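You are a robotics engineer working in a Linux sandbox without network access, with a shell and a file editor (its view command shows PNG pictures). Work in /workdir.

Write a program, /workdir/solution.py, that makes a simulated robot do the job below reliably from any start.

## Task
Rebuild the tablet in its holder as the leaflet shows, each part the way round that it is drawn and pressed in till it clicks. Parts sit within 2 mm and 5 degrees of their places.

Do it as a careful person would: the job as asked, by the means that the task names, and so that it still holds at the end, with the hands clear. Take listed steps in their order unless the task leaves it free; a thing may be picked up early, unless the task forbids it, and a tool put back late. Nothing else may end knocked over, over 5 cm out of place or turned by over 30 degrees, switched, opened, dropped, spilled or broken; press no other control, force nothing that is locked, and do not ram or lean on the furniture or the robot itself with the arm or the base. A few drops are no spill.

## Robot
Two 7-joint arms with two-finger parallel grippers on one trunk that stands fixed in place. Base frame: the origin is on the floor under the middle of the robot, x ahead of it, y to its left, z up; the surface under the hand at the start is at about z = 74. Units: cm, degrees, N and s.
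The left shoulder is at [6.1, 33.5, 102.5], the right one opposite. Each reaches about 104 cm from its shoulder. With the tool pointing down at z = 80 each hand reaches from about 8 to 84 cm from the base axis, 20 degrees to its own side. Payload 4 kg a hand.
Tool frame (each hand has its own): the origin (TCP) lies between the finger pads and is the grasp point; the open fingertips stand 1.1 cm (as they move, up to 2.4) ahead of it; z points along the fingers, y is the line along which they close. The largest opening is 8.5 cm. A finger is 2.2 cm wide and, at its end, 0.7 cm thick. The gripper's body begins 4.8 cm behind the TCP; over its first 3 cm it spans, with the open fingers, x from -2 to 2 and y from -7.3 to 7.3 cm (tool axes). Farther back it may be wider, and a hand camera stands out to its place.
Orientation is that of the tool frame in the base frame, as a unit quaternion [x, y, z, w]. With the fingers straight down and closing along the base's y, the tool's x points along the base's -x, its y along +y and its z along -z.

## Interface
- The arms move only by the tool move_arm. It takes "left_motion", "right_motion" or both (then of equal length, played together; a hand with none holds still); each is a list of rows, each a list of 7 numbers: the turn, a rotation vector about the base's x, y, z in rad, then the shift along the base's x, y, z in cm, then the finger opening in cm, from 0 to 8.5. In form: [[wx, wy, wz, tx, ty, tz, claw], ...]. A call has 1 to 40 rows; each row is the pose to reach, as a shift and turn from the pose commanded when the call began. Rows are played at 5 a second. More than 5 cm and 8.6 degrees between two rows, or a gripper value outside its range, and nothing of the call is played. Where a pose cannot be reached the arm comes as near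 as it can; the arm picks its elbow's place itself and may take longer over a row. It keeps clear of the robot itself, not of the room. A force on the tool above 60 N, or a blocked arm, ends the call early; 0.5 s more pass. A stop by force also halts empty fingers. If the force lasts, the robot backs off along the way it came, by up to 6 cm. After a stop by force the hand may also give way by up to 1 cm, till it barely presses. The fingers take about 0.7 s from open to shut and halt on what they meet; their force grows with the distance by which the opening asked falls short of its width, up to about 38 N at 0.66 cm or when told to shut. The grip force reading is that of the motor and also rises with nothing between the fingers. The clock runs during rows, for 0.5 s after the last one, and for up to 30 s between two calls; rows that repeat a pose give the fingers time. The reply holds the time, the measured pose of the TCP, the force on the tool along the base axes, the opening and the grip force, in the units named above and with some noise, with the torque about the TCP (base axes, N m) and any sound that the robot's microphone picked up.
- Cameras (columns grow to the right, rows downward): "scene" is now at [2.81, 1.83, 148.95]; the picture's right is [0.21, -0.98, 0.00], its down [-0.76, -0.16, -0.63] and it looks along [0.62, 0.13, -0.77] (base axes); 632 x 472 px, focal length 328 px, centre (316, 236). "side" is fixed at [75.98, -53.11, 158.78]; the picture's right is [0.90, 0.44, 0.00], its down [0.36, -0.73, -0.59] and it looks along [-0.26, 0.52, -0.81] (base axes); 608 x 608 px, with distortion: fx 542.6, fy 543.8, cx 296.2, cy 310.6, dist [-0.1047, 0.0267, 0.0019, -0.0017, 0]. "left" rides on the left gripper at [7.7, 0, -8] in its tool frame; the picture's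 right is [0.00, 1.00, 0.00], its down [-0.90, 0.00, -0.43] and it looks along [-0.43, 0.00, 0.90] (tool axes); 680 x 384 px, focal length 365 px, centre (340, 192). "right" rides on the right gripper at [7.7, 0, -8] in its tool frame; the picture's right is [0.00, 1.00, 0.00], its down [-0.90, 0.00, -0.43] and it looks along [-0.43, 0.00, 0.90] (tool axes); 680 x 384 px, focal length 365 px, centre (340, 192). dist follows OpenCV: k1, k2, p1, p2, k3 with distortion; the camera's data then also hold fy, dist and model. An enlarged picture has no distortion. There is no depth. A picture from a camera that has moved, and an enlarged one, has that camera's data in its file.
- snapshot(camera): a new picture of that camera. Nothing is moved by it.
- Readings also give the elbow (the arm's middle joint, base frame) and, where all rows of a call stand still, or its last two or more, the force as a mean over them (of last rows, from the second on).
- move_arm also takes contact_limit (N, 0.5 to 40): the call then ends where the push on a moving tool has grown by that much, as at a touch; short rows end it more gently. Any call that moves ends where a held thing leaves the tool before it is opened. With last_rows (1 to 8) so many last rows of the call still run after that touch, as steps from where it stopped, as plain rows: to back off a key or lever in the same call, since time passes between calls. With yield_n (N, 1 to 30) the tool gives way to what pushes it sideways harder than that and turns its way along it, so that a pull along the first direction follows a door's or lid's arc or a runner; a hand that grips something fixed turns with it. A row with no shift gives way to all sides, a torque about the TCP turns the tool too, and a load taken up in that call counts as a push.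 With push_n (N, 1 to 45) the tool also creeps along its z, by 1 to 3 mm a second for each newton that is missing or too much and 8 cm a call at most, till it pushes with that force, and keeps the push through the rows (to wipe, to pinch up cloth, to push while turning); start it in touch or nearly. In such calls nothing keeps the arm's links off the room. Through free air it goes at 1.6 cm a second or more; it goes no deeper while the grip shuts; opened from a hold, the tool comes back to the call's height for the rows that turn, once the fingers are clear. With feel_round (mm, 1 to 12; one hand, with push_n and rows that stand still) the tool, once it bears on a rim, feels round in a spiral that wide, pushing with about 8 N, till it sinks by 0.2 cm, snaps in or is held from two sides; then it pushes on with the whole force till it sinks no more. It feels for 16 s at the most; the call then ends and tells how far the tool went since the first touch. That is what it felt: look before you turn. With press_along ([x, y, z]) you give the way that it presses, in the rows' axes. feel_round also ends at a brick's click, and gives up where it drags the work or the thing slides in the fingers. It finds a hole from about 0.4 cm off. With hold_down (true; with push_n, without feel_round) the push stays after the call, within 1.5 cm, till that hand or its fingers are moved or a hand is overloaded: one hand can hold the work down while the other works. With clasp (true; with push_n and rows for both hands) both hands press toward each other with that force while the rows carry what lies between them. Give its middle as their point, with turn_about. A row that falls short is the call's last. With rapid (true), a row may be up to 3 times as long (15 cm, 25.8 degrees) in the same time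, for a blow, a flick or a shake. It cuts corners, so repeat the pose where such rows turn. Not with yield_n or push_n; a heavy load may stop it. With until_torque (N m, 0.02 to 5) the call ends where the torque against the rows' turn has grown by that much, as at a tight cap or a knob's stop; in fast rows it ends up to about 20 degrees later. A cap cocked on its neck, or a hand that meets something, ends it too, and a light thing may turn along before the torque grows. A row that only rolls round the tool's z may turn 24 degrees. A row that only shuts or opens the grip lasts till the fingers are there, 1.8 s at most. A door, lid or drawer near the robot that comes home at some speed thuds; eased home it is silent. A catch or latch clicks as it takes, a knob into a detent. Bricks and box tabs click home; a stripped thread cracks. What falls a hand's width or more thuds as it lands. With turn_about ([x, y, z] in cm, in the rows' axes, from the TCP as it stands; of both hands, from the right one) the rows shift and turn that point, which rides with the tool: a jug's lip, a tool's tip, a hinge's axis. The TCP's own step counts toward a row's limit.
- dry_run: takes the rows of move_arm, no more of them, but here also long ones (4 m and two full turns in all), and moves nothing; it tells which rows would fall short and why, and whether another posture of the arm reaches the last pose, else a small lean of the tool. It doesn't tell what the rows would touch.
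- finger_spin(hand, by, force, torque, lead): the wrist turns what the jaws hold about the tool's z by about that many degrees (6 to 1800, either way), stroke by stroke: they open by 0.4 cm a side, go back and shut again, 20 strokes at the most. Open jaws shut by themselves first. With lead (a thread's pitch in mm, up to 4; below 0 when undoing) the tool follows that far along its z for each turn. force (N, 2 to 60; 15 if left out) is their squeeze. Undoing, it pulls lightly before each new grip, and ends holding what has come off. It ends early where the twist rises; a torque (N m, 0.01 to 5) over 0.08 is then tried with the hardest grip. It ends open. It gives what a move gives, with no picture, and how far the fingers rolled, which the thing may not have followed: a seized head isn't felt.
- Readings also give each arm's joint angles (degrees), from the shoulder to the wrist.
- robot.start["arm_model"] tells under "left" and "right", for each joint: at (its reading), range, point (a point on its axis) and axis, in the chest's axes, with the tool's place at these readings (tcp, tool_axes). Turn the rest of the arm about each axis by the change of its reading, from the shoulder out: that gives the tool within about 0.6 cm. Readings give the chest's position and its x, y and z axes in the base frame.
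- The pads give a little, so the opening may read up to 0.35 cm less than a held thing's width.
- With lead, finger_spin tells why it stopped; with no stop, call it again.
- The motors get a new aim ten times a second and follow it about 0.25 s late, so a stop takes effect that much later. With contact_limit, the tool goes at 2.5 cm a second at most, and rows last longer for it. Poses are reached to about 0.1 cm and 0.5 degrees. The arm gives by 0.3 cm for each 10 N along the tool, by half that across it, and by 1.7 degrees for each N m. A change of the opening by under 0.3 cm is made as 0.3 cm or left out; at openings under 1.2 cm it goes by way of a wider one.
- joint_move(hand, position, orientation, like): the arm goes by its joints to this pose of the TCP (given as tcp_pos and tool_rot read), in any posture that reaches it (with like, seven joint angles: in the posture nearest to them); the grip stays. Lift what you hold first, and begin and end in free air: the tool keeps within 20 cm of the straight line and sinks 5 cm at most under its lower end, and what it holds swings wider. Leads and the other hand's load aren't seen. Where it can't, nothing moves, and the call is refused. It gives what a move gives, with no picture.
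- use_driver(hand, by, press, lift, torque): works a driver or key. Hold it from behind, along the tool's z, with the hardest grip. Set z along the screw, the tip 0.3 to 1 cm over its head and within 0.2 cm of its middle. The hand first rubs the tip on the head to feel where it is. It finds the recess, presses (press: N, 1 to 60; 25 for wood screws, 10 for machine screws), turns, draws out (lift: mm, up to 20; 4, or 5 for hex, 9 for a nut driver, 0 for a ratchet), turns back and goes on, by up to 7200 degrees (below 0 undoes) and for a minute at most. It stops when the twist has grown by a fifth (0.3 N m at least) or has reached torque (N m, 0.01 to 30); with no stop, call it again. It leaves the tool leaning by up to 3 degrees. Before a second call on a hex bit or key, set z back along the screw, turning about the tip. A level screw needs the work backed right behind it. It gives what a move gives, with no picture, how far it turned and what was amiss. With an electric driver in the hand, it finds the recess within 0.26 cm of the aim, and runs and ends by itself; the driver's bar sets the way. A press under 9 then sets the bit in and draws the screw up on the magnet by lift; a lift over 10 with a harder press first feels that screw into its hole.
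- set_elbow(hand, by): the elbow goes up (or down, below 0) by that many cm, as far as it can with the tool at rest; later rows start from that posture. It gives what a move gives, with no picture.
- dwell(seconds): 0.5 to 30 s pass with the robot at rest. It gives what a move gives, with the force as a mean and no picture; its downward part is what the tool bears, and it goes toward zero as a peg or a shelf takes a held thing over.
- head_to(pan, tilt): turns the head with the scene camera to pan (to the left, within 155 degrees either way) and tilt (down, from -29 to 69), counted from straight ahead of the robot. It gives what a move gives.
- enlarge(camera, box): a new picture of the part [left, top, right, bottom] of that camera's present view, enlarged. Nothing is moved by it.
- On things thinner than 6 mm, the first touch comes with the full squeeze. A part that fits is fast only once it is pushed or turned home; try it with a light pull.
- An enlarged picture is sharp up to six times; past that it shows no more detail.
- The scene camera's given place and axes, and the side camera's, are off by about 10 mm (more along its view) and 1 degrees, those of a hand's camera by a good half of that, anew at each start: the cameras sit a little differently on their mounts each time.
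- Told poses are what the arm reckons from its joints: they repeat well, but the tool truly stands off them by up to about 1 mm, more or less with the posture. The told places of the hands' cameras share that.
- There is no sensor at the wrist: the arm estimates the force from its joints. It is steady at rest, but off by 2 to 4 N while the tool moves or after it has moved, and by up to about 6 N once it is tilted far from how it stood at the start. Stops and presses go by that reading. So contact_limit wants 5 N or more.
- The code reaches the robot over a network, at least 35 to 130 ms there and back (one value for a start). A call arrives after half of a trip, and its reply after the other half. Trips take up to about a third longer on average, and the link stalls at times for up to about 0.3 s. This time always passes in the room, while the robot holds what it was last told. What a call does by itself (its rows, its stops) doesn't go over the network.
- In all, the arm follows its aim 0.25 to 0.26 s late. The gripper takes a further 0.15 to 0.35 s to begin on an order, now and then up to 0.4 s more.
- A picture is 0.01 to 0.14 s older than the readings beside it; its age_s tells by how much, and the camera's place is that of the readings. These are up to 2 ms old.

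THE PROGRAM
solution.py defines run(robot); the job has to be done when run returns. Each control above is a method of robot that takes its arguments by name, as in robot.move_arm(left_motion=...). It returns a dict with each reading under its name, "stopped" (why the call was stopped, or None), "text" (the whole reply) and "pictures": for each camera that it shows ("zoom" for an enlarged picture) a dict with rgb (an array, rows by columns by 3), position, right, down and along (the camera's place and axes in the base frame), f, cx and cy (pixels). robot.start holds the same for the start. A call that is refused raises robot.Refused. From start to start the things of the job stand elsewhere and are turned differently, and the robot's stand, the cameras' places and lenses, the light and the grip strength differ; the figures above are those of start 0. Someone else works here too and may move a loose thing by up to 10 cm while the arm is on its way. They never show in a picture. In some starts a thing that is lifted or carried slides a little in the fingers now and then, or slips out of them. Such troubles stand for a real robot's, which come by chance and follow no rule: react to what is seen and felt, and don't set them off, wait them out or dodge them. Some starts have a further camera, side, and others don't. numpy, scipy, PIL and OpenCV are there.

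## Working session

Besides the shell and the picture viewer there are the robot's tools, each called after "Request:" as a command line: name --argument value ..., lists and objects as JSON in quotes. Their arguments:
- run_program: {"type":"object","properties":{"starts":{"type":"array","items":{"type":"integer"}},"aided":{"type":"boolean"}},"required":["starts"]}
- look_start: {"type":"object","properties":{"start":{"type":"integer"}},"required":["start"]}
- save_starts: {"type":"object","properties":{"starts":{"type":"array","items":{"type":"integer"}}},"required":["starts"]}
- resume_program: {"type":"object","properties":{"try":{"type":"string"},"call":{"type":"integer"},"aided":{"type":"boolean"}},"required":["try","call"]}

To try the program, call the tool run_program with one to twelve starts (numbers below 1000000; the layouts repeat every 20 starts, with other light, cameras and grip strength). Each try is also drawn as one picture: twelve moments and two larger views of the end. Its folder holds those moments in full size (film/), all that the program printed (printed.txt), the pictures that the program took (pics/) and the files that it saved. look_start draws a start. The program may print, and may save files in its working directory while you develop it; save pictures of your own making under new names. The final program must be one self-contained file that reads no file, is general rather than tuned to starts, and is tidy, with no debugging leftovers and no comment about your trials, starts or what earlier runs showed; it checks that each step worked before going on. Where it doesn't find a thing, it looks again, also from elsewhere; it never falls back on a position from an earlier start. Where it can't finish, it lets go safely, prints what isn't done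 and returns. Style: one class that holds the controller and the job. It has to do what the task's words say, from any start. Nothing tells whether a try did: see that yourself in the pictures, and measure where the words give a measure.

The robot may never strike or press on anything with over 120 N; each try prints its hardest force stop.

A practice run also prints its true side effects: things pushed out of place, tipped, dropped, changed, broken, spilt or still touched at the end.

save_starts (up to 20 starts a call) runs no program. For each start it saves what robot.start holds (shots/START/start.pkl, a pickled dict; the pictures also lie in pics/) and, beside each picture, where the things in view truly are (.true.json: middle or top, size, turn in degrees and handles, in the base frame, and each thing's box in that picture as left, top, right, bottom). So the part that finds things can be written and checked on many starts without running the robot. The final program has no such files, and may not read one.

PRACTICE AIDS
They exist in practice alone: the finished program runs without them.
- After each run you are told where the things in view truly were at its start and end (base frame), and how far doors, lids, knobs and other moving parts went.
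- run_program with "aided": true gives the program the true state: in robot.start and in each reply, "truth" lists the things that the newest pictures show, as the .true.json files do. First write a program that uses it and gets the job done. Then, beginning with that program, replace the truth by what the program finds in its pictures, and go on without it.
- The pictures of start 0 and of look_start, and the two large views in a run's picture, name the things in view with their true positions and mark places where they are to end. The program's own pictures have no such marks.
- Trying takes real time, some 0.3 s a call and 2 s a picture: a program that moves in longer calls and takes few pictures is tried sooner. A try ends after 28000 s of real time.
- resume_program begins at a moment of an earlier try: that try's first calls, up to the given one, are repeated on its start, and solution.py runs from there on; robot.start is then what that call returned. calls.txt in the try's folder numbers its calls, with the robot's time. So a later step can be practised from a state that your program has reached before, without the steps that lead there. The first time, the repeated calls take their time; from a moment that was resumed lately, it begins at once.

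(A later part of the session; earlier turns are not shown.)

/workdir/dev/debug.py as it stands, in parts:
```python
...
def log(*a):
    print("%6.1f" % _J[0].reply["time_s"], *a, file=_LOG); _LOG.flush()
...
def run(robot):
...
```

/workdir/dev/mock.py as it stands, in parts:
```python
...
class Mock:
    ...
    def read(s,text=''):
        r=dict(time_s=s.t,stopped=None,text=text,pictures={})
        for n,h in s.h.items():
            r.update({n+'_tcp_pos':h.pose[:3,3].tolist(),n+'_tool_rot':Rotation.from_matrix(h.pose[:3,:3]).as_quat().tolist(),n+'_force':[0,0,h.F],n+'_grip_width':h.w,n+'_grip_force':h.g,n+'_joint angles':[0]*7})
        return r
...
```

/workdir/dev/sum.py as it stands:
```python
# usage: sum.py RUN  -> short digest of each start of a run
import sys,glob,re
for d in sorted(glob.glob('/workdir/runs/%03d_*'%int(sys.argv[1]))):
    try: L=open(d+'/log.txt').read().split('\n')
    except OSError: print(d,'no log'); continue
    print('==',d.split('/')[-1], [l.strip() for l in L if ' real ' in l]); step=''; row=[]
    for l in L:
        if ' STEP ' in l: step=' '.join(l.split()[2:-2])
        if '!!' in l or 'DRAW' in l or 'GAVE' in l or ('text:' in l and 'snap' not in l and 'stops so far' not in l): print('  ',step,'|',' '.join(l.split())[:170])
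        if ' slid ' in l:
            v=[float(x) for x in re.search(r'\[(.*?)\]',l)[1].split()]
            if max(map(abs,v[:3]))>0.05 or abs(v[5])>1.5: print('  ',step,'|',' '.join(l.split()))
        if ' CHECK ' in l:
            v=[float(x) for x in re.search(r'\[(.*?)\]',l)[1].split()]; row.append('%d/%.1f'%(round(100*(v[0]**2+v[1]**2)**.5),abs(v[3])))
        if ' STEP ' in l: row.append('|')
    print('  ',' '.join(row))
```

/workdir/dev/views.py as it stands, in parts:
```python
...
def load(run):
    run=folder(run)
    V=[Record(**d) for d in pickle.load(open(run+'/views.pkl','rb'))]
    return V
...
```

```bash
cd /workdir; python3 dev/sum.py 24
```

```text
== 024_start0 ['1326.6 real 1310.2319762706757 cpu 192.948718984 views 450']
   4 small camera | 298.4 !! play the right arm stopped: stopped in row 11 (right hand): the held thing left the tool; the commanded pose is now the measured one
   4 small camera | 298.4 text: ['stopped in row 11 (right hand): the held thing left the tool; the commanded pose is now the measured one']
   4 small camera | 298.4 !! fit_part the right arm stopped: stopped in row 11 (right hand): the held thing left the tool; the commanded pose is now the measured one
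   4 small camera | 322.8 DRAW
   4 small camera | 333.1 DRAW
   4 small camera | 341.3 !! play the left arm stopped: stopped in row 2 (left hand): the force on the tool passed its limit at 60 N (the readings are from after the stop); the commanded pos
   4 small camera | 341.3 !! fit_part the left arm stopped: stopped in row 2 (left hand): the force on the tool passed its limit at 60 N (the readings are from after the stop); the commanded
   6 card reader | 435.3 !! play the left arm stopped: stopped in row 4 (left hand): the held thing left the tool; the commanded pose is now the measured one
   6 card reader | 435.3 !! fit_part the left arm stopped: stopped in row 4 (left hand): the held thing left the tool; the commanded pose is now the measured one
   6 card reader | 530.8 !! fit_part it does not lie flat where it was seen
   6 card reader | 628.5 !! play the left arm stopped: stopped in row 3 (left hand): the force on the tool passed its limit at 68 N (the readings are from after the stop); the commanded pos
   6 card reader | 628.5 !! fit_part the left arm stopped: stopped in row 3 (left hand): the force on the tool passed its limit at 68 N (the readings are from after the stop); the commanded
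   6 card reader | 723.3 !! fit_part it does not lie flat where it was seen
   6 card reader | 817.4 !! fit_part it does not lie flat where it was seen
   6 card reader | 912.2 !! fit_part it does not lie flat where it was seen
   6 card reader | 915.8 GAVE UP card reader
   7 antenna | 937.5 slid [-0.08 -0.01 -0. 0. 0. -0.06] match 0.98 w 0.89
   14 back cover | 1236.5 DRAW
   | 6/0.2 4/0.1 | 2/0.7 2/0.7 | 4/0.1 1/0.1 | 8/0.3 11/0.4 | 31/17.9 20/0.4 19/0.6 1/0.8 | 5/0.1 2/0.0 | | 6/0.4 2/0.3 | 1/0.4 4/0.4 | 3/0.1 1/0.0 | 1/0.4 1/0.3 | 4/0.1 3/0.1 | 1/0.4 1/0.5 | 2/0.1 2/0.2 | 27/0.2 4/0.4 1/0.0 | 4/0.3 3/0.1 | 3/0.1 3/1.1
== 024_start13 ['1297.0 real 1214.2330632209778 cpu 79.019388245 views 255']
   4 small camera | 406.5 DRAW
   4 small camera | 417.3 DRAW
   4 small camera | 428.1 DRAW
   4 small camera | 438.6 DRAW
   4 small camera | 448.8 DRAW
   4 small camera | 458.3 DRAW
   4 small camera | 458.3 !! fit_part it does not go into its place
   4 small camera | 484.6 slid [ 0.04 0.26 -0. 0. 0. -0.18] match 0.66 w 0.99
   4 small camera | 500.5 DRAW
   4 small camera | 542.1 !! fit_part it does not click in
   8 charging board | 740.5 DRAW
   8 charging board | 750.5 !! fit_part it does not sit right in its place
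   9 headphone socket | 814.6 !! fit_part it does not click in
   9 headphone socket | 865.3 !! fit_part it does not click in
   10 loudspeaker | 923.7 DRAW
   10 loudspeaker | 934.9 DRAW
   10 loudspeaker | 945.5 DRAW
   10 loudspeaker | 956.0 DRAW
   10 loudspeaker | 965.7 DRAW
   10 loudspeaker | 976.0 DRAW
   10 loudspeaker | 976.0 !! fit_part it does not go into its place
   12 battery | 1083.6 text: ['heard: pop']
   13 battery | 1116.7 text: ['heard: pop']
   14 back cover | 1194.9 DRAW
   14 back cover | 1209.9 text: ['heard: pop']
   | 2/0.2 2/0.0 | 6/0.2 1/0.2 | 1/0.3 1/0.4 | 3/0.7 2/1.0 | 181/5.9 36/0.1 35/0.1 34/0.1 33/0.1 35/0.2 3/2.7 4/0.8 3/0.6 3/0.2 | 2/0.0 1/0.0 | 3/0.4 0/0.4 | 2/0.0 1/0.6 | 15/0.1 4/0.9 28/0.2 3/0.9 | 1/0.8 1/0.8 1/0.4 2/1.7 | 38/1.2 39/0.6 35/1.6 37/1.8 38/0.4 39/0.7 4/1.0 2/1.2 | 5/0.6 2/0.7 | 1/0.6 1/0.3 | 2/1.0 3/0.2 | 27/0.0 5/0.6 8/0.1 | 5/0.1 7/0.1 | 4/0.6 8/0.9
== 024_start15 ['822.3 real 797.3099050521851 cpu 66.880865828 views 196']
   14 back cover | 680.2 DRAW
   15 white plate | 700.5 !! play the right arm stopped: out of reach
   15 white plate | 745.5 DRAW
   15 white plate | 755.5 DRAW
   16 camera window | 804.9 DRAW
   | 5/0.5 3/0.1 | 1/0.6 2/0.3 | 4/0.3 10/0.1 | 3/0.6 4/1.3 | 4/0.5 4/0.3 | 8/0.0 2/0.1 | 5/0.7 2/0.7 | 2/0.2 4/0.3 | 1/0.8 3/0.3 | 2/0.5 2/0.7 | 4/0.2 1/0.0 | 3/0.0 1/0.3 | 5/0.4 2/0.2 | 3/0.1 3/0.3 | 17/0.4 6/0.7 8/0.7 | 55/0.1 39/0.0 8/0.1 5/0.3 | 3/4.6 5/0.7 6/0.6
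== 024_start9 ['1444.5 real 1268.814962387085 cpu 100.142189473 views 263']
   2 small shield | 246.6 !! play the right arm stopped: stopped in row 11 (right hand): the held thing left the tool; the commanded pose is now the measured one
   2 small shield | 246.6 text: ['stopped in row 11 (right hand): the held thing left the tool; the commanded pose is now the measured one']
   2 small shield | 246.6 !! fit_part the right arm stopped: stopped in row 11 (right hand): the held thing left the tool; the commanded pose is now the measured one
   2 small shield | 271.2 !! fit_part the grip missed it
   2 small shield | 304.4 !! fit_part the grip missed it
   2 small shield | 336.7 !! fit_part the grip missed it
   2 small shield | 369.3 !! fit_part the grip missed it
   2 small shield | 401.6 !! fit_part the grip missed it
   2 small shield | 405.3 GAVE UP small shield
   4 small camera | 576.7 !! fit_part it does not click in
   8 charging board | 811.2 slid [-0. -0.11 -0. 0. 0. -0.49] match 0.82 w 2.0
   8 charging board | 859.4 DRAW
   9 headphone socket | 931.9 !! fit_part it does not click in
   9 headphone socket | 983.9 !! fit_part it does not click in
   10 loudspeaker | 1048.2 text: ['heard: pop']
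   11 loudspeaker | 1101.0 text: ['heard: pop']
   13 battery | 1155.7 !! play the left arm stopped: stopped in row 11 (left hand): the held thing left the tool; the commanded pose is now the measured one
   13 battery | 1155.7 text: ['stopped in row 11 (left hand): the held thing left the tool; the commanded pose is now the measured one']
   13 battery | 1155.7 !! fit_part the left arm stopped: stopped in row 11 (left hand): the held thing left the tool; the commanded pose is now the measured one
   13 battery | 1180.3 !! fit_part it slipped out of the fingers
   13 battery | 1204.0 !! fit_part it slipped out of the fingers
   13 battery | 1222.8 !! play the left arm stopped: stopped in row 1 (left hand): the force on the tool passed its limit at 60 N (the readings are from after the stop); the commanded po
   13 battery | 1222.8 !! fit_part the left arm stopped: stopped in row 1 (left hand): the force on the tool passed its limit at 60 N (the readings are from after the stop); the commande
   13 battery | 1243.0 !! play the left arm stopped: stopped in row 4 (left hand): the force on the tool passed its limit at 60 N (the readings are from after the stop); the commanded po
   13 battery | 1243.0 !! fit_part the left arm stopped: stopped in row 4 (left hand): the force on the tool passed its limit at 60 N (the readings are from after the stop); the commande
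   13 battery | 1265.7 !! fit_part it slipped out of the fingers
   13 battery | 1269.4 GAVE UP battery
   14 back cover | 1339.0 DRAW
   | 5/0.5 4/0.1 | 3/0.1 1/0.3 | | 1/0.2 2/0.2 | 6/0.1 3/0.6 1/0.1 | 6/0.0 1/0.0 | 5/0.2 1/0.1 | 3/0.3 1/0.2 | 15/2.6 3/1.7 4/1.1 | 3/0.1 7/0.0 7/0.3 2/0.6 | 2/2.1 2/1.3 | 2/1.6 1/0.7 | 4/0.3 3/0.2 | | 33/0.3 4/0.1 14/0.1 | 4/0.3 4/0.3 | 9/0.2 5/0.6
```

```bash
cd /workdir
cat > dev/lg.sh <<'EOF'
#!/bin/bash
# usage: lg.sh RUN:START T0 T1 [width]
n=${1%%:*}; st=${1#*:}; awk -v a=$2 -v b=$3 '$1>=a && $1<=b' /workdir/runs/$(printf %03d $n)_*start$st/log.txt | sed -E "s/np.float64//g; s/ +/ /g; s/\['([a-z_]+)'\]/\1/; s/\[ /[/g; s/ \]/]/g" | cut -c1-${4:-105}
EOF
chmod +x dev/lg.sh; cat > dev/tr.py <<'EOF'
# usage: tr.py RUN:START word T0 T1 -> views with the truth of a thing
exec(open('/workdir/dev/views.py').read().split("if __name__")[0])
for v in load(sys.argv[1]):
    if float(sys.argv[3])<=v.t<=float(sys.argv[4]): print(v.tag,v.t,'%.2f'%v.best[2] if hasattr(v,'best') else '',[(t['centre'],t['yaw'],t['tilt']) for t in v.truth if sys.argv[2] in t['name']])
EOF
dev/lg.sh 24:0 293 345 | grep -v "survey\b.*{"; python3 dev/tr.py 24:0 "small camera" 293 372
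```

```text
 294.1 pick r err [0.02 -0.02 -0.] F [-0.2 -2. 0.9] w 1.01 22.0 q [15 50 -4 81 4 49 -21]
 295.5 pick r err [-0. -0.02 0.02] F [0.6 1.3 1.] w 1.01 22.0 q [15 48 -4 80 3 51 -21]
 295.5 held [0.02 -0.1 0. -0.19 -0.17 0.23] match 0.85 w 1.01
 298.4 !! play the right arm stopped: stopped in row 11 (right hand): the held thing left the tool; the c
 298.4 text: ['stopped in row 11 (right hand): the held thing left the tool; the commanded pose is now th
 298.4 set_down r err [0. 0. 0.] F [0.9 -0.6 -0.5] w 0.31 0.2 q [33 70 -2 31 2 79 -34]
 298.4 !! fit_part the right arm stopped: stopped in row 11 (right hand): the held thing left the tool; t
 299.9 release r err [-0.01 0. -0.04] F [1. -0.7 -0.4] w 0.67 0.2 q [33 70 -2 31 2 79 -34]
 301.4 lift r err [0. -0.01 0.04] F [1.5 0.4 -1.4] w 0.67 0.1 q [33 68 -2 27 2 85 -34]
 305.7 park r err [-0.02 -0.02 -0.01] F [2.3 -0.3 -0.7] w 0.67 0.1 q [-46 11 -33 101 6 70 101]
 310.7 view_from_above l err [-0.05 -0.07 0.02] F [0.1 0.7 -1.2] w 8.52 0.0 q [24 55 -3 31 2 95 -25]
 313.8 square l err [-0.07 0.01 0.] F [-0.2 0.6 -1.] w 0.0 30.3 q [22 57 -6 54 5 69 -11]
 313.8 refresh l tablet [0.01 -0.09 0.03 0.25] holder [0.03 0.09 0.31] match 0.79
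 313.8 CHECK [0.02 0.31 -0.03 -17.85] match 0.77
 315.4 draw l err [-0.05 -0.04 -0.03] F [0. 0.8 -1.3] w 0.0 30.5 q [22 57 -6 53 6 70 -10]
 316.6 draw l err [-0.01 0.01 -0.05] F [-1. 1.5 -0.8] w 0.0 30.7 q [22 60 -6 55 6 65 -10]
 318.5 draw l err [0.19 -0.02 0.48] F [1.4 1.4 5.5] w 0.0 28.2 q [22 60 -6 56 6 64 -10]
 320.1 draw l err [0.17 -0.11 0.47] F [1.8 -0.6 4.] w 0.0 27.8 q [24 59 -2 57 2 63 -26]
 321.4 draw l err [-0.09 0.04 -0.08] F [0.3 -0.2 -1.5] w 0.0 30.4 q [24 59 -2 57 2 64 -26]
 322.8 lift l err [-0.07 0.04 0.01] F [-0.3 0.2 -0.6] w 0.0 30.4 q [24 56 -2 55 2 69 -26]
 322.8 DRAW
 323.9 square l err [-0.02 -0.02 -0.05] F [-0.3 0.6 -0.4] w 0.0 30.2 q [24 57 -2 55 2 69 -26]
 323.9 refresh l tablet [0.02 -0. 0.01 -0.02] holder [0.05 0.09 0.29] match 0.98
 323.9 CHECK [0.2 -0.03 -0.01 -0.4] match 0.67
 325.7 draw l err [-0.05 -0.01 -0.06] F [-0.8 1.3 -0.2] w 0.0 30.6 q [24 57 -2 54 2 69 -26]
 326.9 draw l err [-0.05 -0.02 -0.01] F [-0.1 1.3 -0.3] w 0.0 30.3 q [24 59 -2 56 2 64 -26]
 328.8 draw l err [0.1 -0.06 0.43] F [-0.5 1.5 5.3] w 0.0 27.4 q [24 59 -2 57 2 63 -26]
 330.3 draw l err [0.12 -0.2 0.45] F [0. 0.8 4.6] w 0.0 27.8 q [24 60 -2 57 2 64 -26]
 331.5 draw l err [-0.04 0.02 -0.12] F [-0.4 1.8 -1.2] w 0.0 30.7 q [24 60 -1 56 2 64 -26]
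 333.1 lift l err [-0.05 -0.03 -0.] F [0.5 1.5 -0.3] w 0.0 30.6 q [24 56 -2 54 2 70 -26]
 333.1 DRAW
 334.2 square l err [-0.04 -0.03 -0.06] F [0.1 1.6 0.1] w 0.0 30.9 q [24 57 -2 54 2 69 -26]
 334.2 refresh l tablet [-0.01 -0.01 0.01 0.05] holder [0.03 0.09 0.34] match 1.00
 334.2 CHECK [-0.02 0.19 -0.01 -0.61] match 0.95
 335.7 draw l err [-0.04 -0.02 -0.05] F [0.3 2. -0.2] w 0.0 30.5 q [24 57 -2 54 2 70 -26]
 337.0 draw l err [-0.05 -0. 0.03] F [-0.7 1.4 -0.5] w 0.0 31.1 q [24 59 -2 56 2 65 -26]
 338.9 draw l err [0.04 -0.03 0.43] F [-1.8 2.6 7.1] w 0.0 27.9 q [24 60 -1 56 2 64 -26]
 340.3 draw l err [0.17 0.02 0.43] F [0.6 1.8 5.2] w 0.0 27.9 q [24 59 -1 57 2 63 -26]
 341.3 !! play the left arm stopped: stopped in row 2 (left hand): the force on the tool passed its limit
 341.3 text: ['heard: snap', 'stops so far: 1, the hardest at 60 N', 'stopped in row 2 (left hand): the f
 341.3 draw l err [0. 0. 0.] F [-0.5 1.4 -0.5] w 0.0 30.5 q [24 60 -1 56 2 64 -26]
 341.3 !! fit_part the left arm stopped: stopped in row 2 (left hand): the force on the tool passed its l
 343.4 text: ['stops so far: 1, the hardest at 60 N']
 343.4 release l err [0. -0.02 0.02] F [-0.5 1.6 -0.6] w 0.19 0.0 q [24 60 -1 57 2 64 -26]
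68 pick r small camera 294.1 0.85 [([59.6, -16.7, 75.8], -92.0, 0)]
69 view_from_above l  310.7  [([64.9, 6.0, 76.4], -18.0, 17)]
70 survey l small camera 310.7 0.85 [([64.9, 6.0, 76.4], -18.0, 17)]
71 refresh l tablet 313.8 0.79 [([64.9, 6.0, 76.4], -18.0, 17)]
72 sight l small camera 313.8 0.77 [([64.9, 6.0, 76.4], -18.0, 17)]
73 refresh l tablet 323.9 0.98 [([64.9, 6.1, 76.3], -1.0, 18)]
74 sight l small camera 323.9 0.65 [([64.9, 6.1, 76.3], -1.0, 18)]
75 sight l small camera 323.9 0.67 [([64.9, 6.1, 76.3], -1.0, 18)]
76 refresh l tablet 334.2 1.00 [([64.7, 6.1, 76.4], -1.0, 5)]
77 sight l small camera 334.2 0.95 [([64.7, 6.1, 76.4], -1.0, 5)]
78 refresh l tablet 346.1 0.99 [([64.5, 6.1, 76.2], -1.0, 0)]
79 sight l small camera 346.1 0.86 [([64.5, 6.1, 76.2], -1.0, 0)]
80 sight l vibration motor 350.1 1.00 [([64.5, 6.1, 76.2], -1.0, 0)]
81 sight l vibration motor 351.6 1.00 [([64.5, 6.1, 76.2], -1.0, 0)]
82 pick l vibration motor 356.5 0.98 [([64.5, 6.1, 76.2], -1.0, 0)]
83 look_at_held l vibration motor 361.4 1.00 [([64.5, 6.1, 76.2], -1.0, 0)]
84 refresh l tablet 361.4 0.97 [([64.5, 6.1, 76.2], -1.0, 0)]
85 refresh l tablet 369.1 0.98 [([64.5, 6.0, 76.2], -1.0, 0)]
86 sight l vibration motor 369.1 1.00 [([64.5, 6.0, 76.2], -1.0, 0)]
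```

```bash
cd /workdir && dev/lg.sh 24:0 408 450 | grep -v "survey\b.*{"; dev/lg.sh 24:0 618 634 | grep -v "survey\b.*{"; python3 dev/tr.py 24:0 "card reader" 408 640 | awk '{k=$0; sub(/^.*\[\(/,"",k); if(k!=last && $0 !~ /\[\]$/ || $0 ~ /sight|pick/) print; last=k}' | head -30
```

```text
 408.9 text: ['stops so far: 1, the hardest at 60 N']
 408.9 set_down r err [-0. -0. -0.03] F [1.1 -0.1 0.1] w 1.39 18.3 q [41 52 -11 82 12 48 35]
 410.5 text: ['stops so far: 1, the hardest at 60 N']
 410.5 set_down r err [-0.01 0.01 -0.02] F [0.7 -0.4 0.4] w 1.39 18.3 q [41 52 -11 82 12 47 35]
 412.0 text: ['stops so far: 1, the hardest at 60 N']
 412.0 release r err [-0. -0. -0.02] F [0.9 -0.5 0.] w 1.73 0.0 q [41 52 -11 82 12 47 35]
 413.4 text: ['stops so far: 1, the hardest at 60 N']
 413.4 lift r err [0.02 -0.02 0.05] F [0.4 1.5 -0.9] w 1.73 0.1 q [40 48 -12 80 11 52 35]
 417.3 text: ['stops so far: 1, the hardest at 60 N']
 417.3 park r err [-0.05 -0.06 -0.03] F [-0.2 0.4 -0.4] w 1.73 0.1 q [-20 9 -3 102 0 69 108]
 423.2 text: ['stops so far: 1, the hardest at 60 N']
 423.2 pick l err [0. -0.02 -0.05] F [0.3 0.6 -1.2] w 2.21 0.1 q [13 42 -32 102 30 44 30]
 424.9 text: ['stops so far: 1, the hardest at 60 N']
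 424.9 measure l err [-0.03 0.01 -0.01] F [-1.6 1.5 -0.9] w 2.21 0.0 q [17 38 -32 111 31 40 22]
 426.9 text: ['stops so far: 1, the hardest at 60 N']
 426.9 measure l err [-0.05 -0. 0.02] F [0.5 0.5 -1.4] w 2.21 0.0 q [12 42 -32 102 31 44 29]
 426.9 measured [44.12 8.01 74.01 0. 0. -90.2] z-floor -1.95 match 0.97
 428.1 text: ['stops so far: 1, the hardest at 60 N']
 428.1 pick l err [-0.02 -0.11 -0.02] F [0.4 0.2 -1.3] w 2.21 0.0 q [14 45 -30 103 33 41 28]
 429.7 text: ['stops so far: 1, the hardest at 60 N']
 429.7 pick l err [0. -0. 0.04] F [-1.5 0.4 -0.7] w 2.21 0.1 q [14 47 -29 104 34 39 27]
 431.4 text: ['stops so far: 1, the hardest at 60 N']
 431.4 pick l err [0. 0.01 0.06] F [-1. 0.7 1.3] w 1.39 18.9 q [14 47 -29 104 34 39 27]
 433.9 text: ['stops so far: 1, the hardest at 60 N']
 433.9 pick l err [0. -0.02 0.02] F [-0.3 0.8 -1.2] w 1.39 16.7 q [13 43 -32 102 32 43 29]
 433.9 held [0.05 -0.06 -0.06 0.02 0.02 0.28] match 0.93 w 1.39
 435.3 !! play the left arm stopped: stopped in row 4 (left hand): the held thing left the tool; the comm
 435.3 text: ['stops so far: 1, the hardest at 60 N', 'stopped in row 4 (left hand): the held thing left 
 435.3 set_down l err [0. 0. 0.] F [-0.2 0.6 -1.8] w 1.15 0.1 q [5 46 -32 96 31 48 39]
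 435.3 !! fit_part the left arm stopped: stopped in row 4 (left hand): the held thing left the tool; the 
 436.8 text: ['stops so far: 1, the hardest at 60 N']
 436.8 release l err [0.03 0.03 0.02] F [0. 0.9 -1.7] w 1.44 0.2 q [5 46 -32 96 31 48 39]
 438.4 text: ['stops so far: 1, the hardest at 60 N']
 438.4 lift l err [0.07 0.02 0.02] F [0.4 0.6 -0.5] w 1.44 0.0 q [4 42 -35 94 28 53 41]
 441.9 text: ['stops so far: 1, the hardest at 60 N']
 441.9 view_from_above l err [0. 0.01 -0.05] F [-0.4 1.3 -0.8] w 8.47 0.1 q [16 29 -14 80 7 71 -31]
 621.8 text: ['stops so far: 1, the hardest at 60 N']
 621.8 pick l err [0.01 -0.05 -0.04] F [-0.4 1.7 -0.6] w 2.23 0.1 q [-36 39 -36 108 32 44 61]
 623.0 text: ['stops so far: 1, the hardest at 60 N']
 623.0 measure l err [0.02 0.04 -0.03] F [0.4 1.5 -1.4] w 2.23 0.1 q [-37 33 -36 119 32 38 58]
 624.8 text: ['stops so far: 1, the hardest at 60 N']
 624.8 measure l err [0. -0.02 -0.03] F [-0.3 1.7 -0.8] w 2.23 0.1 q [-37 39 -37 108 33 44 60]
 624.8 measured [48.34 42.7 72.39 -0. 0. -81.15] z-floor -3.57 match 0.60
 627.4 text: ['stops so far: 1, the hardest at 60 N']
 627.4 pick l err [-0.11 -0.37 2.19] F [-14.9 -3.7 49.4] w 2.47 15.6 q [-35 44 -34 107 36 41 61]
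 628.5 !! play the left arm stopped: stopped in row 3 (left hand): the force on the tool passed its limit
 628.5 text: ['stops so far: 2, the hardest at 68 N', 'stopped in row 3 (left hand): the force on the too
 628.5 pick l err [0. 0. 0.] F [-0.7 0.2 4.1] w 3.17 0.7 q [-35 44 -34 107 36 40 61]
 628.5 !! fit_part the left arm stopped: stopped in row 3 (left hand): the force on the tool passed its l
 631.1 text: ['stops so far: 2, the hardest at 68 N']
 631.1 release l err [0.01 -0.02 0.08] F [-1.2 0.4 0.1] w 3.43 0.0 q [-35 44 -34 107 36 40 61]
 632.8 text: ['stops so far: 2, the hardest at 68 N']
 632.8 lift l err [-0.05 -0.04 -0.01] F [0.9 0.2 -1.3] w 3.43 0.0 q [-38 39 -38 105 32 46 64]
94 sight l card reader 424.9 0.99 [([44.2, 8.0, 74.2], -90.0, 0)]
95 sight l card reader 426.9 0.97 [([44.2, 8.0, 74.2], -90.0, 0)]
96 pick l card reader 431.4 0.93 [([44.1, 8.0, 74.2], -90.0, 0)]
97 view_from_above l  441.9  [([47.4, 13.1, 74.2], -86.0, 180)]
146 sight l card reader 529.0 0.60 [([47.4, 13.1, 74.2], -86.0, 180)]
147 sight l card reader 529.0 0.44 [([47.4, 13.1, 74.2], -86.0, 180)]
148 sight l card reader 530.8 0.54 [([47.4, 13.1, 74.2], -86.0, 180)]
149 sight l card reader 530.8 0.59 [([47.4, 13.1, 74.2], -86.0, 180)]
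199 sight l card reader 623.0 0.63 [([47.4, 13.1, 74.2], -86.0, 180)]
200 sight l card reader 623.0 0.44 [([47.4, 13.1, 74.2], -86.0, 180)]
201 sight l card reader 624.8 0.55 [([47.4, 13.1, 74.2], -86.0, 180)]
202 sight l card reader 624.8 0.60 [([47.4, 13.1, 74.2], -86.0, 180)]
```

```bash
cd /workdir; ls; wc -l src/*.py dev/*
```

```text
dev
pics
runs
shots
solution.py
src
start0
      81 src/a_models.py
     215 src/b_vision.py
      78 src/b_zparts.py
     687 src/c_job.py
    3821 dev/a.png
    2377 dev/b.png
      39 dev/ba.py
      55 dev/base.py
   14619 dev/big.png
       6 dev/build.py
       1 dev/cam0_left.npy
       1 dev/cam0_right.npy
    7468 dev/cover.png
     116 dev/debug.py
       7 dev/ed.py
       3 dev/lg.sh
      21 dev/lib.py
      15 dev/m.py
      14 dev/meas.py
      88 dev/mock.py
      20 dev/p1.py
      10 dev/p_cover.py
      13 dev/resume.sh
      13 dev/sheet.py
      10 dev/show.py
   25137 dev/small.png
   11965 dev/small_side.png
      16 dev/sum.py
      31 dev/t1.py
       9 dev/t2.py
      15 dev/t3.py
      11 dev/t4.py
       4 dev/t5.py
      16 dev/t6.py
   21768 dev/tablet.png
      16 dev/top.py
      15 dev/top2.py
       4 dev/tr.py
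      42 dev/v.py
      26 dev/views.py
   88853 total
```

```bash
cd /workdir; cat src/a_models.py src/b_zparts.py
```

```text
"""Rebuilds a tablet in its holder with two arms that are guided by their hand cameras.

Lengths are in cm, angles in degrees and poses are 4x4 matrices. A thing's own frame has
u to the right and v up as the leaflet draws it, and its origin under its middle.
"""
import itertools
from contextlib import suppress
from types import SimpleNamespace as Record

import cv2
import numpy as np
from scipy.optimize import least_squares
from scipy.spatial.transform import Rotation


# ---------------------------------------------------------------- poses

def shift(x=0.0, y=0.0, z=0.0):
    pose = np.eye(4)
    pose[:3, 3] = x, y, z
    return pose


def turn(x=0.0, y=0.0, z=0.0):
    pose = np.eye(4)
    pose[:3, :3] = Rotation.from_rotvec([x, y, z], degrees=True).as_matrix()
    return pose


def from_vector(vector):
    return shift(*vector[:3]) @ turn(*vector[3:])


def to_vector(pose):
    return np.r_[pose[:3, 3], Rotation.from_matrix(pose[:3, :3]).as_rotvec(degrees=True)]


def carry_points(pose, points):
    return np.asarray(points, float) @ pose[:3, :3].T + pose[:3, 3]


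def yaw_of(pose):
    return np.degrees(np.arctan2(pose[1, 0], pose[0, 0]))


def tilt_of(pose):
    return np.degrees(np.arccos(np.clip(pose[2, 2], -1, 1)))


def levelled(pose, height=None):
    return shift(*pose[:2, 3], pose[2, 3] if height is None else height) @ turn(z=yaw_of(pose))


inverse, norm = np.linalg.inv, np.linalg.norm


# ---------------------------------------------------------------- what the things look like

SILVER, GREY, DARK, BLACK = (195, 197, 200), (130, 131, 136), (65, 65, 68), (25, 25, 28)
GOLD, ORANGE, RED, CREAM = (215, 175, 75), (205, 125, 45), (195, 55, 50), (225, 220, 205)
BLUE, NAVY, GREEN, TEAL = (55, 88, 170), (40, 48, 85), (50, 122, 75), (65, 135, 115)


def box(u, v, width, depth, top, colour, corner=0.0, foot=None):
    """A rounded rectangle at the height `top`; with `foot` it has sides that reach down to there."""
    return Record(middle=np.array([u, v]), half=np.array([width, depth]) / 2, top=top,
                  colour=colour, corner=corner, foot=foot)


def disc(u, v, radius, top, colour, foot=None):
    return box(u, v, 2 * radius, 2 * radius, top, colour, radius, foot)


def shield_shapes(width):
    holes = [disc(u * (width / 2 - 0.4), v, 0.06, 0.4, DARK) for u in (-1, 1) for v in (-0.6, 0.6)]
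    return [box(0, 0, width, 2.0, 0.4, SILVER, 0.08, 0)] + holes


def camera_shapes(width, body, top, colour):
    return [box(0, 0, width, width, body, colour, 0.1, 0), disc(0, 0, 0.42 * width, top, DARK),
            disc(0, 0, 0.26 * width, top, NAVY), disc(0, 0, 0.105 * width, top, BLACK)]


# ---------------------------------------------------------------- the tablet and its parts

def part(name, shapes, span=360, across="uv", low=-0.05, clear=0.3, presses=((0, 0),), spread=0.0,
         foot=0.0, likeness=0.72):
    """A kind of part, and how it is handled.

    span: the turn after which it looks the same; across: the axes along which the jaws may close;
    low: the fingertips' height over its foot when they hold it; clear: their height over its base when
    they let go; presses: where to press it in; spread: the opening for drawing it along by its top;
    likeness: the least match of its edges that counts as finding it.
    """
    return Record(name=name, shapes=shapes, edges=edges_of(shapes), span=span, across=across, low=low,
                  clear=clear, presses=presses, spread=spread, foot=foot, likeness=likeness,
                  half=shapes[0].half, height=max(shape.top for shape in shapes))


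BOARD = part("main board", [
    box(0, 0, 11.2, 2.6, 0.12, GREEN, 0.1), box(4.3, 0, 0.8, 1.6, 0.35, CREAM),
    box(-2.6, 0, 3.03, 1.63, 0.4, GOLD), box(-2.6, 0, 2.7, 1.3, 0.41, DARK),
    box(1.4, 0, 1.83, 1.63, 0.4, GOLD), box(1.4, 0, 1.5, 1.3, 0.41, DARK)],
    across="v", low=-0.3, clear=0.42, presses=((-0.4, 0), (-2.6, 0), (1.4, 0)), spread=3.3)
WIDE_SHIELD = part("wide shield", shield_shapes(3.4), 180, clear=0.36)
SMALL_SHIELD = part("small shield", shield_shapes(2.2), 180, "v", clear=0.36)
LARGE_CAMERA = part("large camera", camera_shapes(1.4, 0.48, 0.6, SILVER), 90, "u", 0.02)
SMALL_CAMERA = part("small camera", camera_shapes(1.0, 0.4, 0.5, GOLD), 90, "u")
MOTOR = part("vibration motor", [disc(0, 0, 0.6, 0.4, SILVER, 0), disc(0, 0, 0.42, 0.4, RED)], 1)
READER = part("card reader", [
    box(0, 0, 2.23, 1.43, 0.28, CREAM, 0.1, 0), box(0, 0, 2.02, 1.22, 0.38, SILVER),
    *[box(u, v, 0.5, 0.14, 0.4, DARK) for u in (-0.5, 0.5) for v in (-0.26, 0.26)]], 180, "v", -0.17)
ANTENNA = part("antenna", [
    box(0, 0, 2.4, 0.9, 0.4, ORANGE, 0.1, 0), *[box(0.3 * k, 0, 0.13, 0.66, 0.4, GOLD) for k in range(-3, 4)]],
    180, "v")
CHARGER = part("charging board", [
    box(0, 0, 2.4, 2.0, 0.12, BLUE, 0.1), box(-0.6, 0, 0.7, 1.9, 0.46, DARK),
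    box(0.73, 0, 0.84, 0.84, 0.42, SILVER, 0.1)], across="v", low=-0.25)
SOCKET = part("headphone socket", [
    box(0, 0, 1.6, 1.2, 0.55, BLUE, 0.1, 0), box(0.52, 0, 0.48, 1.08, 0.55, SILVER),
    *[box(u, 0, 0.16, 0.28, 0.55, GOLD) for u in (-0.6, -0.3, 0)]], low=0.08, clear=0.44)
SPEAKER = part("loudspeaker", [
    box(0, 0, 2.2, 3.0, 0.6, DARK, 0.25, 0), box(0, 0, 1.8, 2.6, 0.6, GREY, 0.25)], 180, "u", 0.12, 0.44)
BATTERY = part("battery", [
    box(0, 0, 5.42, 7.42, 0.46, DARK, 0.1, 0.04), box(0, 3.22, 5.26, 0.82, 0.5, GOLD),
    box(0, -2.52, 3.0, 1.22, 0.5, SILVER)],
    across="u", low=0.0, clear=0.54, presses=((0, 0), (0, 2), (0, -2)), spread=3.3)
PLATE = part("white plate", [
    box(0, 0, 9.0, 2.6, 0.4, CREAM, 0.3, 0), *[box(0.4 * k, 0, 0.12, 1.8, 0.4, GREY) for k in range(-3, 4)]],
    180, "v", clear=0.25, presses=((0, 0), (-3, 0), (3, 0)), spread=6.0)
WINDOW = part("camera window", [
    box(0, 0, 2.0, 2.0, 0.4, SILVER, 0.4, 0), disc(0, 0, 0.7, 0.4, BLACK)], 90, clear=0.25)
COVER = part("back cover", [  # its origin lies on its upper face
    box(0, 0, 20.36, 12.56, -0.05, TEAL, 0.9), disc(-8, 4.4, 0.6, 0, DARK), box(0, -2.2, 8.8, 2.4, 0, (55, 105, 92))],
    presses=((0, 0.6), (-5, 1), (5, 1)), spread=8.5, foot=-0.65, likeness=0.55)
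THICKNESS, NEAR_EDGE, FAR_EDGE = 0.65, np.array([0, -6.1, -0.65]), np.array([0, 6.28, -0.5])

POCKETS = [(BOARD, -0.8, 4.2), (LARGE_CAMERA, -8, 4.4), (SMALL_CAMERA, 6, 4.5), (MOTOR, -8, -0.5),
           (READER, -8, 1.9), (ANTENNA, 8, -0.9), (CHARGER, 8.2, 1.6), (SOCKET, 8.4, 4.5),
           (SPEAKER, -8, -3.8), (SPEAKER, 8, -3.8), (BATTERY, -3.1, -1.5), (BATTERY, 3.1, -1.5)]
FLOOR = box(0, 0, 19.8, 12.0, 0, (150, 152, 152), 0.6)
TRACES = [box(u, -0.7, 0.25, 6.0, 0, ORANGE) for u in (-6.4, 6.4)]
MARKS = [box(u, v, 0.53, 0.28, 0, GOLD) for _, u, v in POCKETS]
SCREWS = [disc(u, v, 0.15, 0.02, (230, 230, 230))
          for u, v in ((-6.6, 1), (-9.3, 0.4), (-6.6, -5.2), (0, -5.6), (6.6, -5.2), (6.4, 3), (9.4, 3.3))]
TABLET = part("tablet", [
    box(0, 0, 21.2, 13.4, 0, ORANGE), box(0, 0, 20.4, 12.6, 0.37, DARK, 0.9), FLOOR, *TRACES,
    *[box(u, v, *(2 * p.half + rim), 0, colour) for p, u, v in POCKETS for rim, colour in ((0.3, DARK), (0, GREY))],
    *MARKS])
TABLET.edges = edges_of([FLOOR, *TRACES, *MARKS, *SCREWS])[len(edges_of([FLOOR])):]
TABLET.edges = TABLET.edges[(abs(abs(TABLET.edges[:, 0]) - 6.4) > 0.1) | (abs(TABLET.edges[:, 4]) < 0.99)]

# The leaflet's steps: a part, what it goes into, and its place there.
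STEPS = [(thing, TABLET, shift(u, v)) for thing, u, v in POCKETS]
STEPS[1:1] = [(WIDE_SHIELD, BOARD, shift(-2.6, 0, 0.12)), (SMALL_SHIELD, BOARD, shift(1.4, 0, 0.12))]
STEPS += [(COVER, TABLET, shift(z=0.87)), (PLATE, COVER, shift(0, -2.2)), (WINDOW, COVER, shift(-8, 4.4))]

STAND, PEDESTAL, MAT, TABLE = 1.3, -0.45, -1.65, -1.95  # where loose parts lie, from the tablet's floor
DETENT = 0.1                                # a part lies this high in its place until it is pressed in
```

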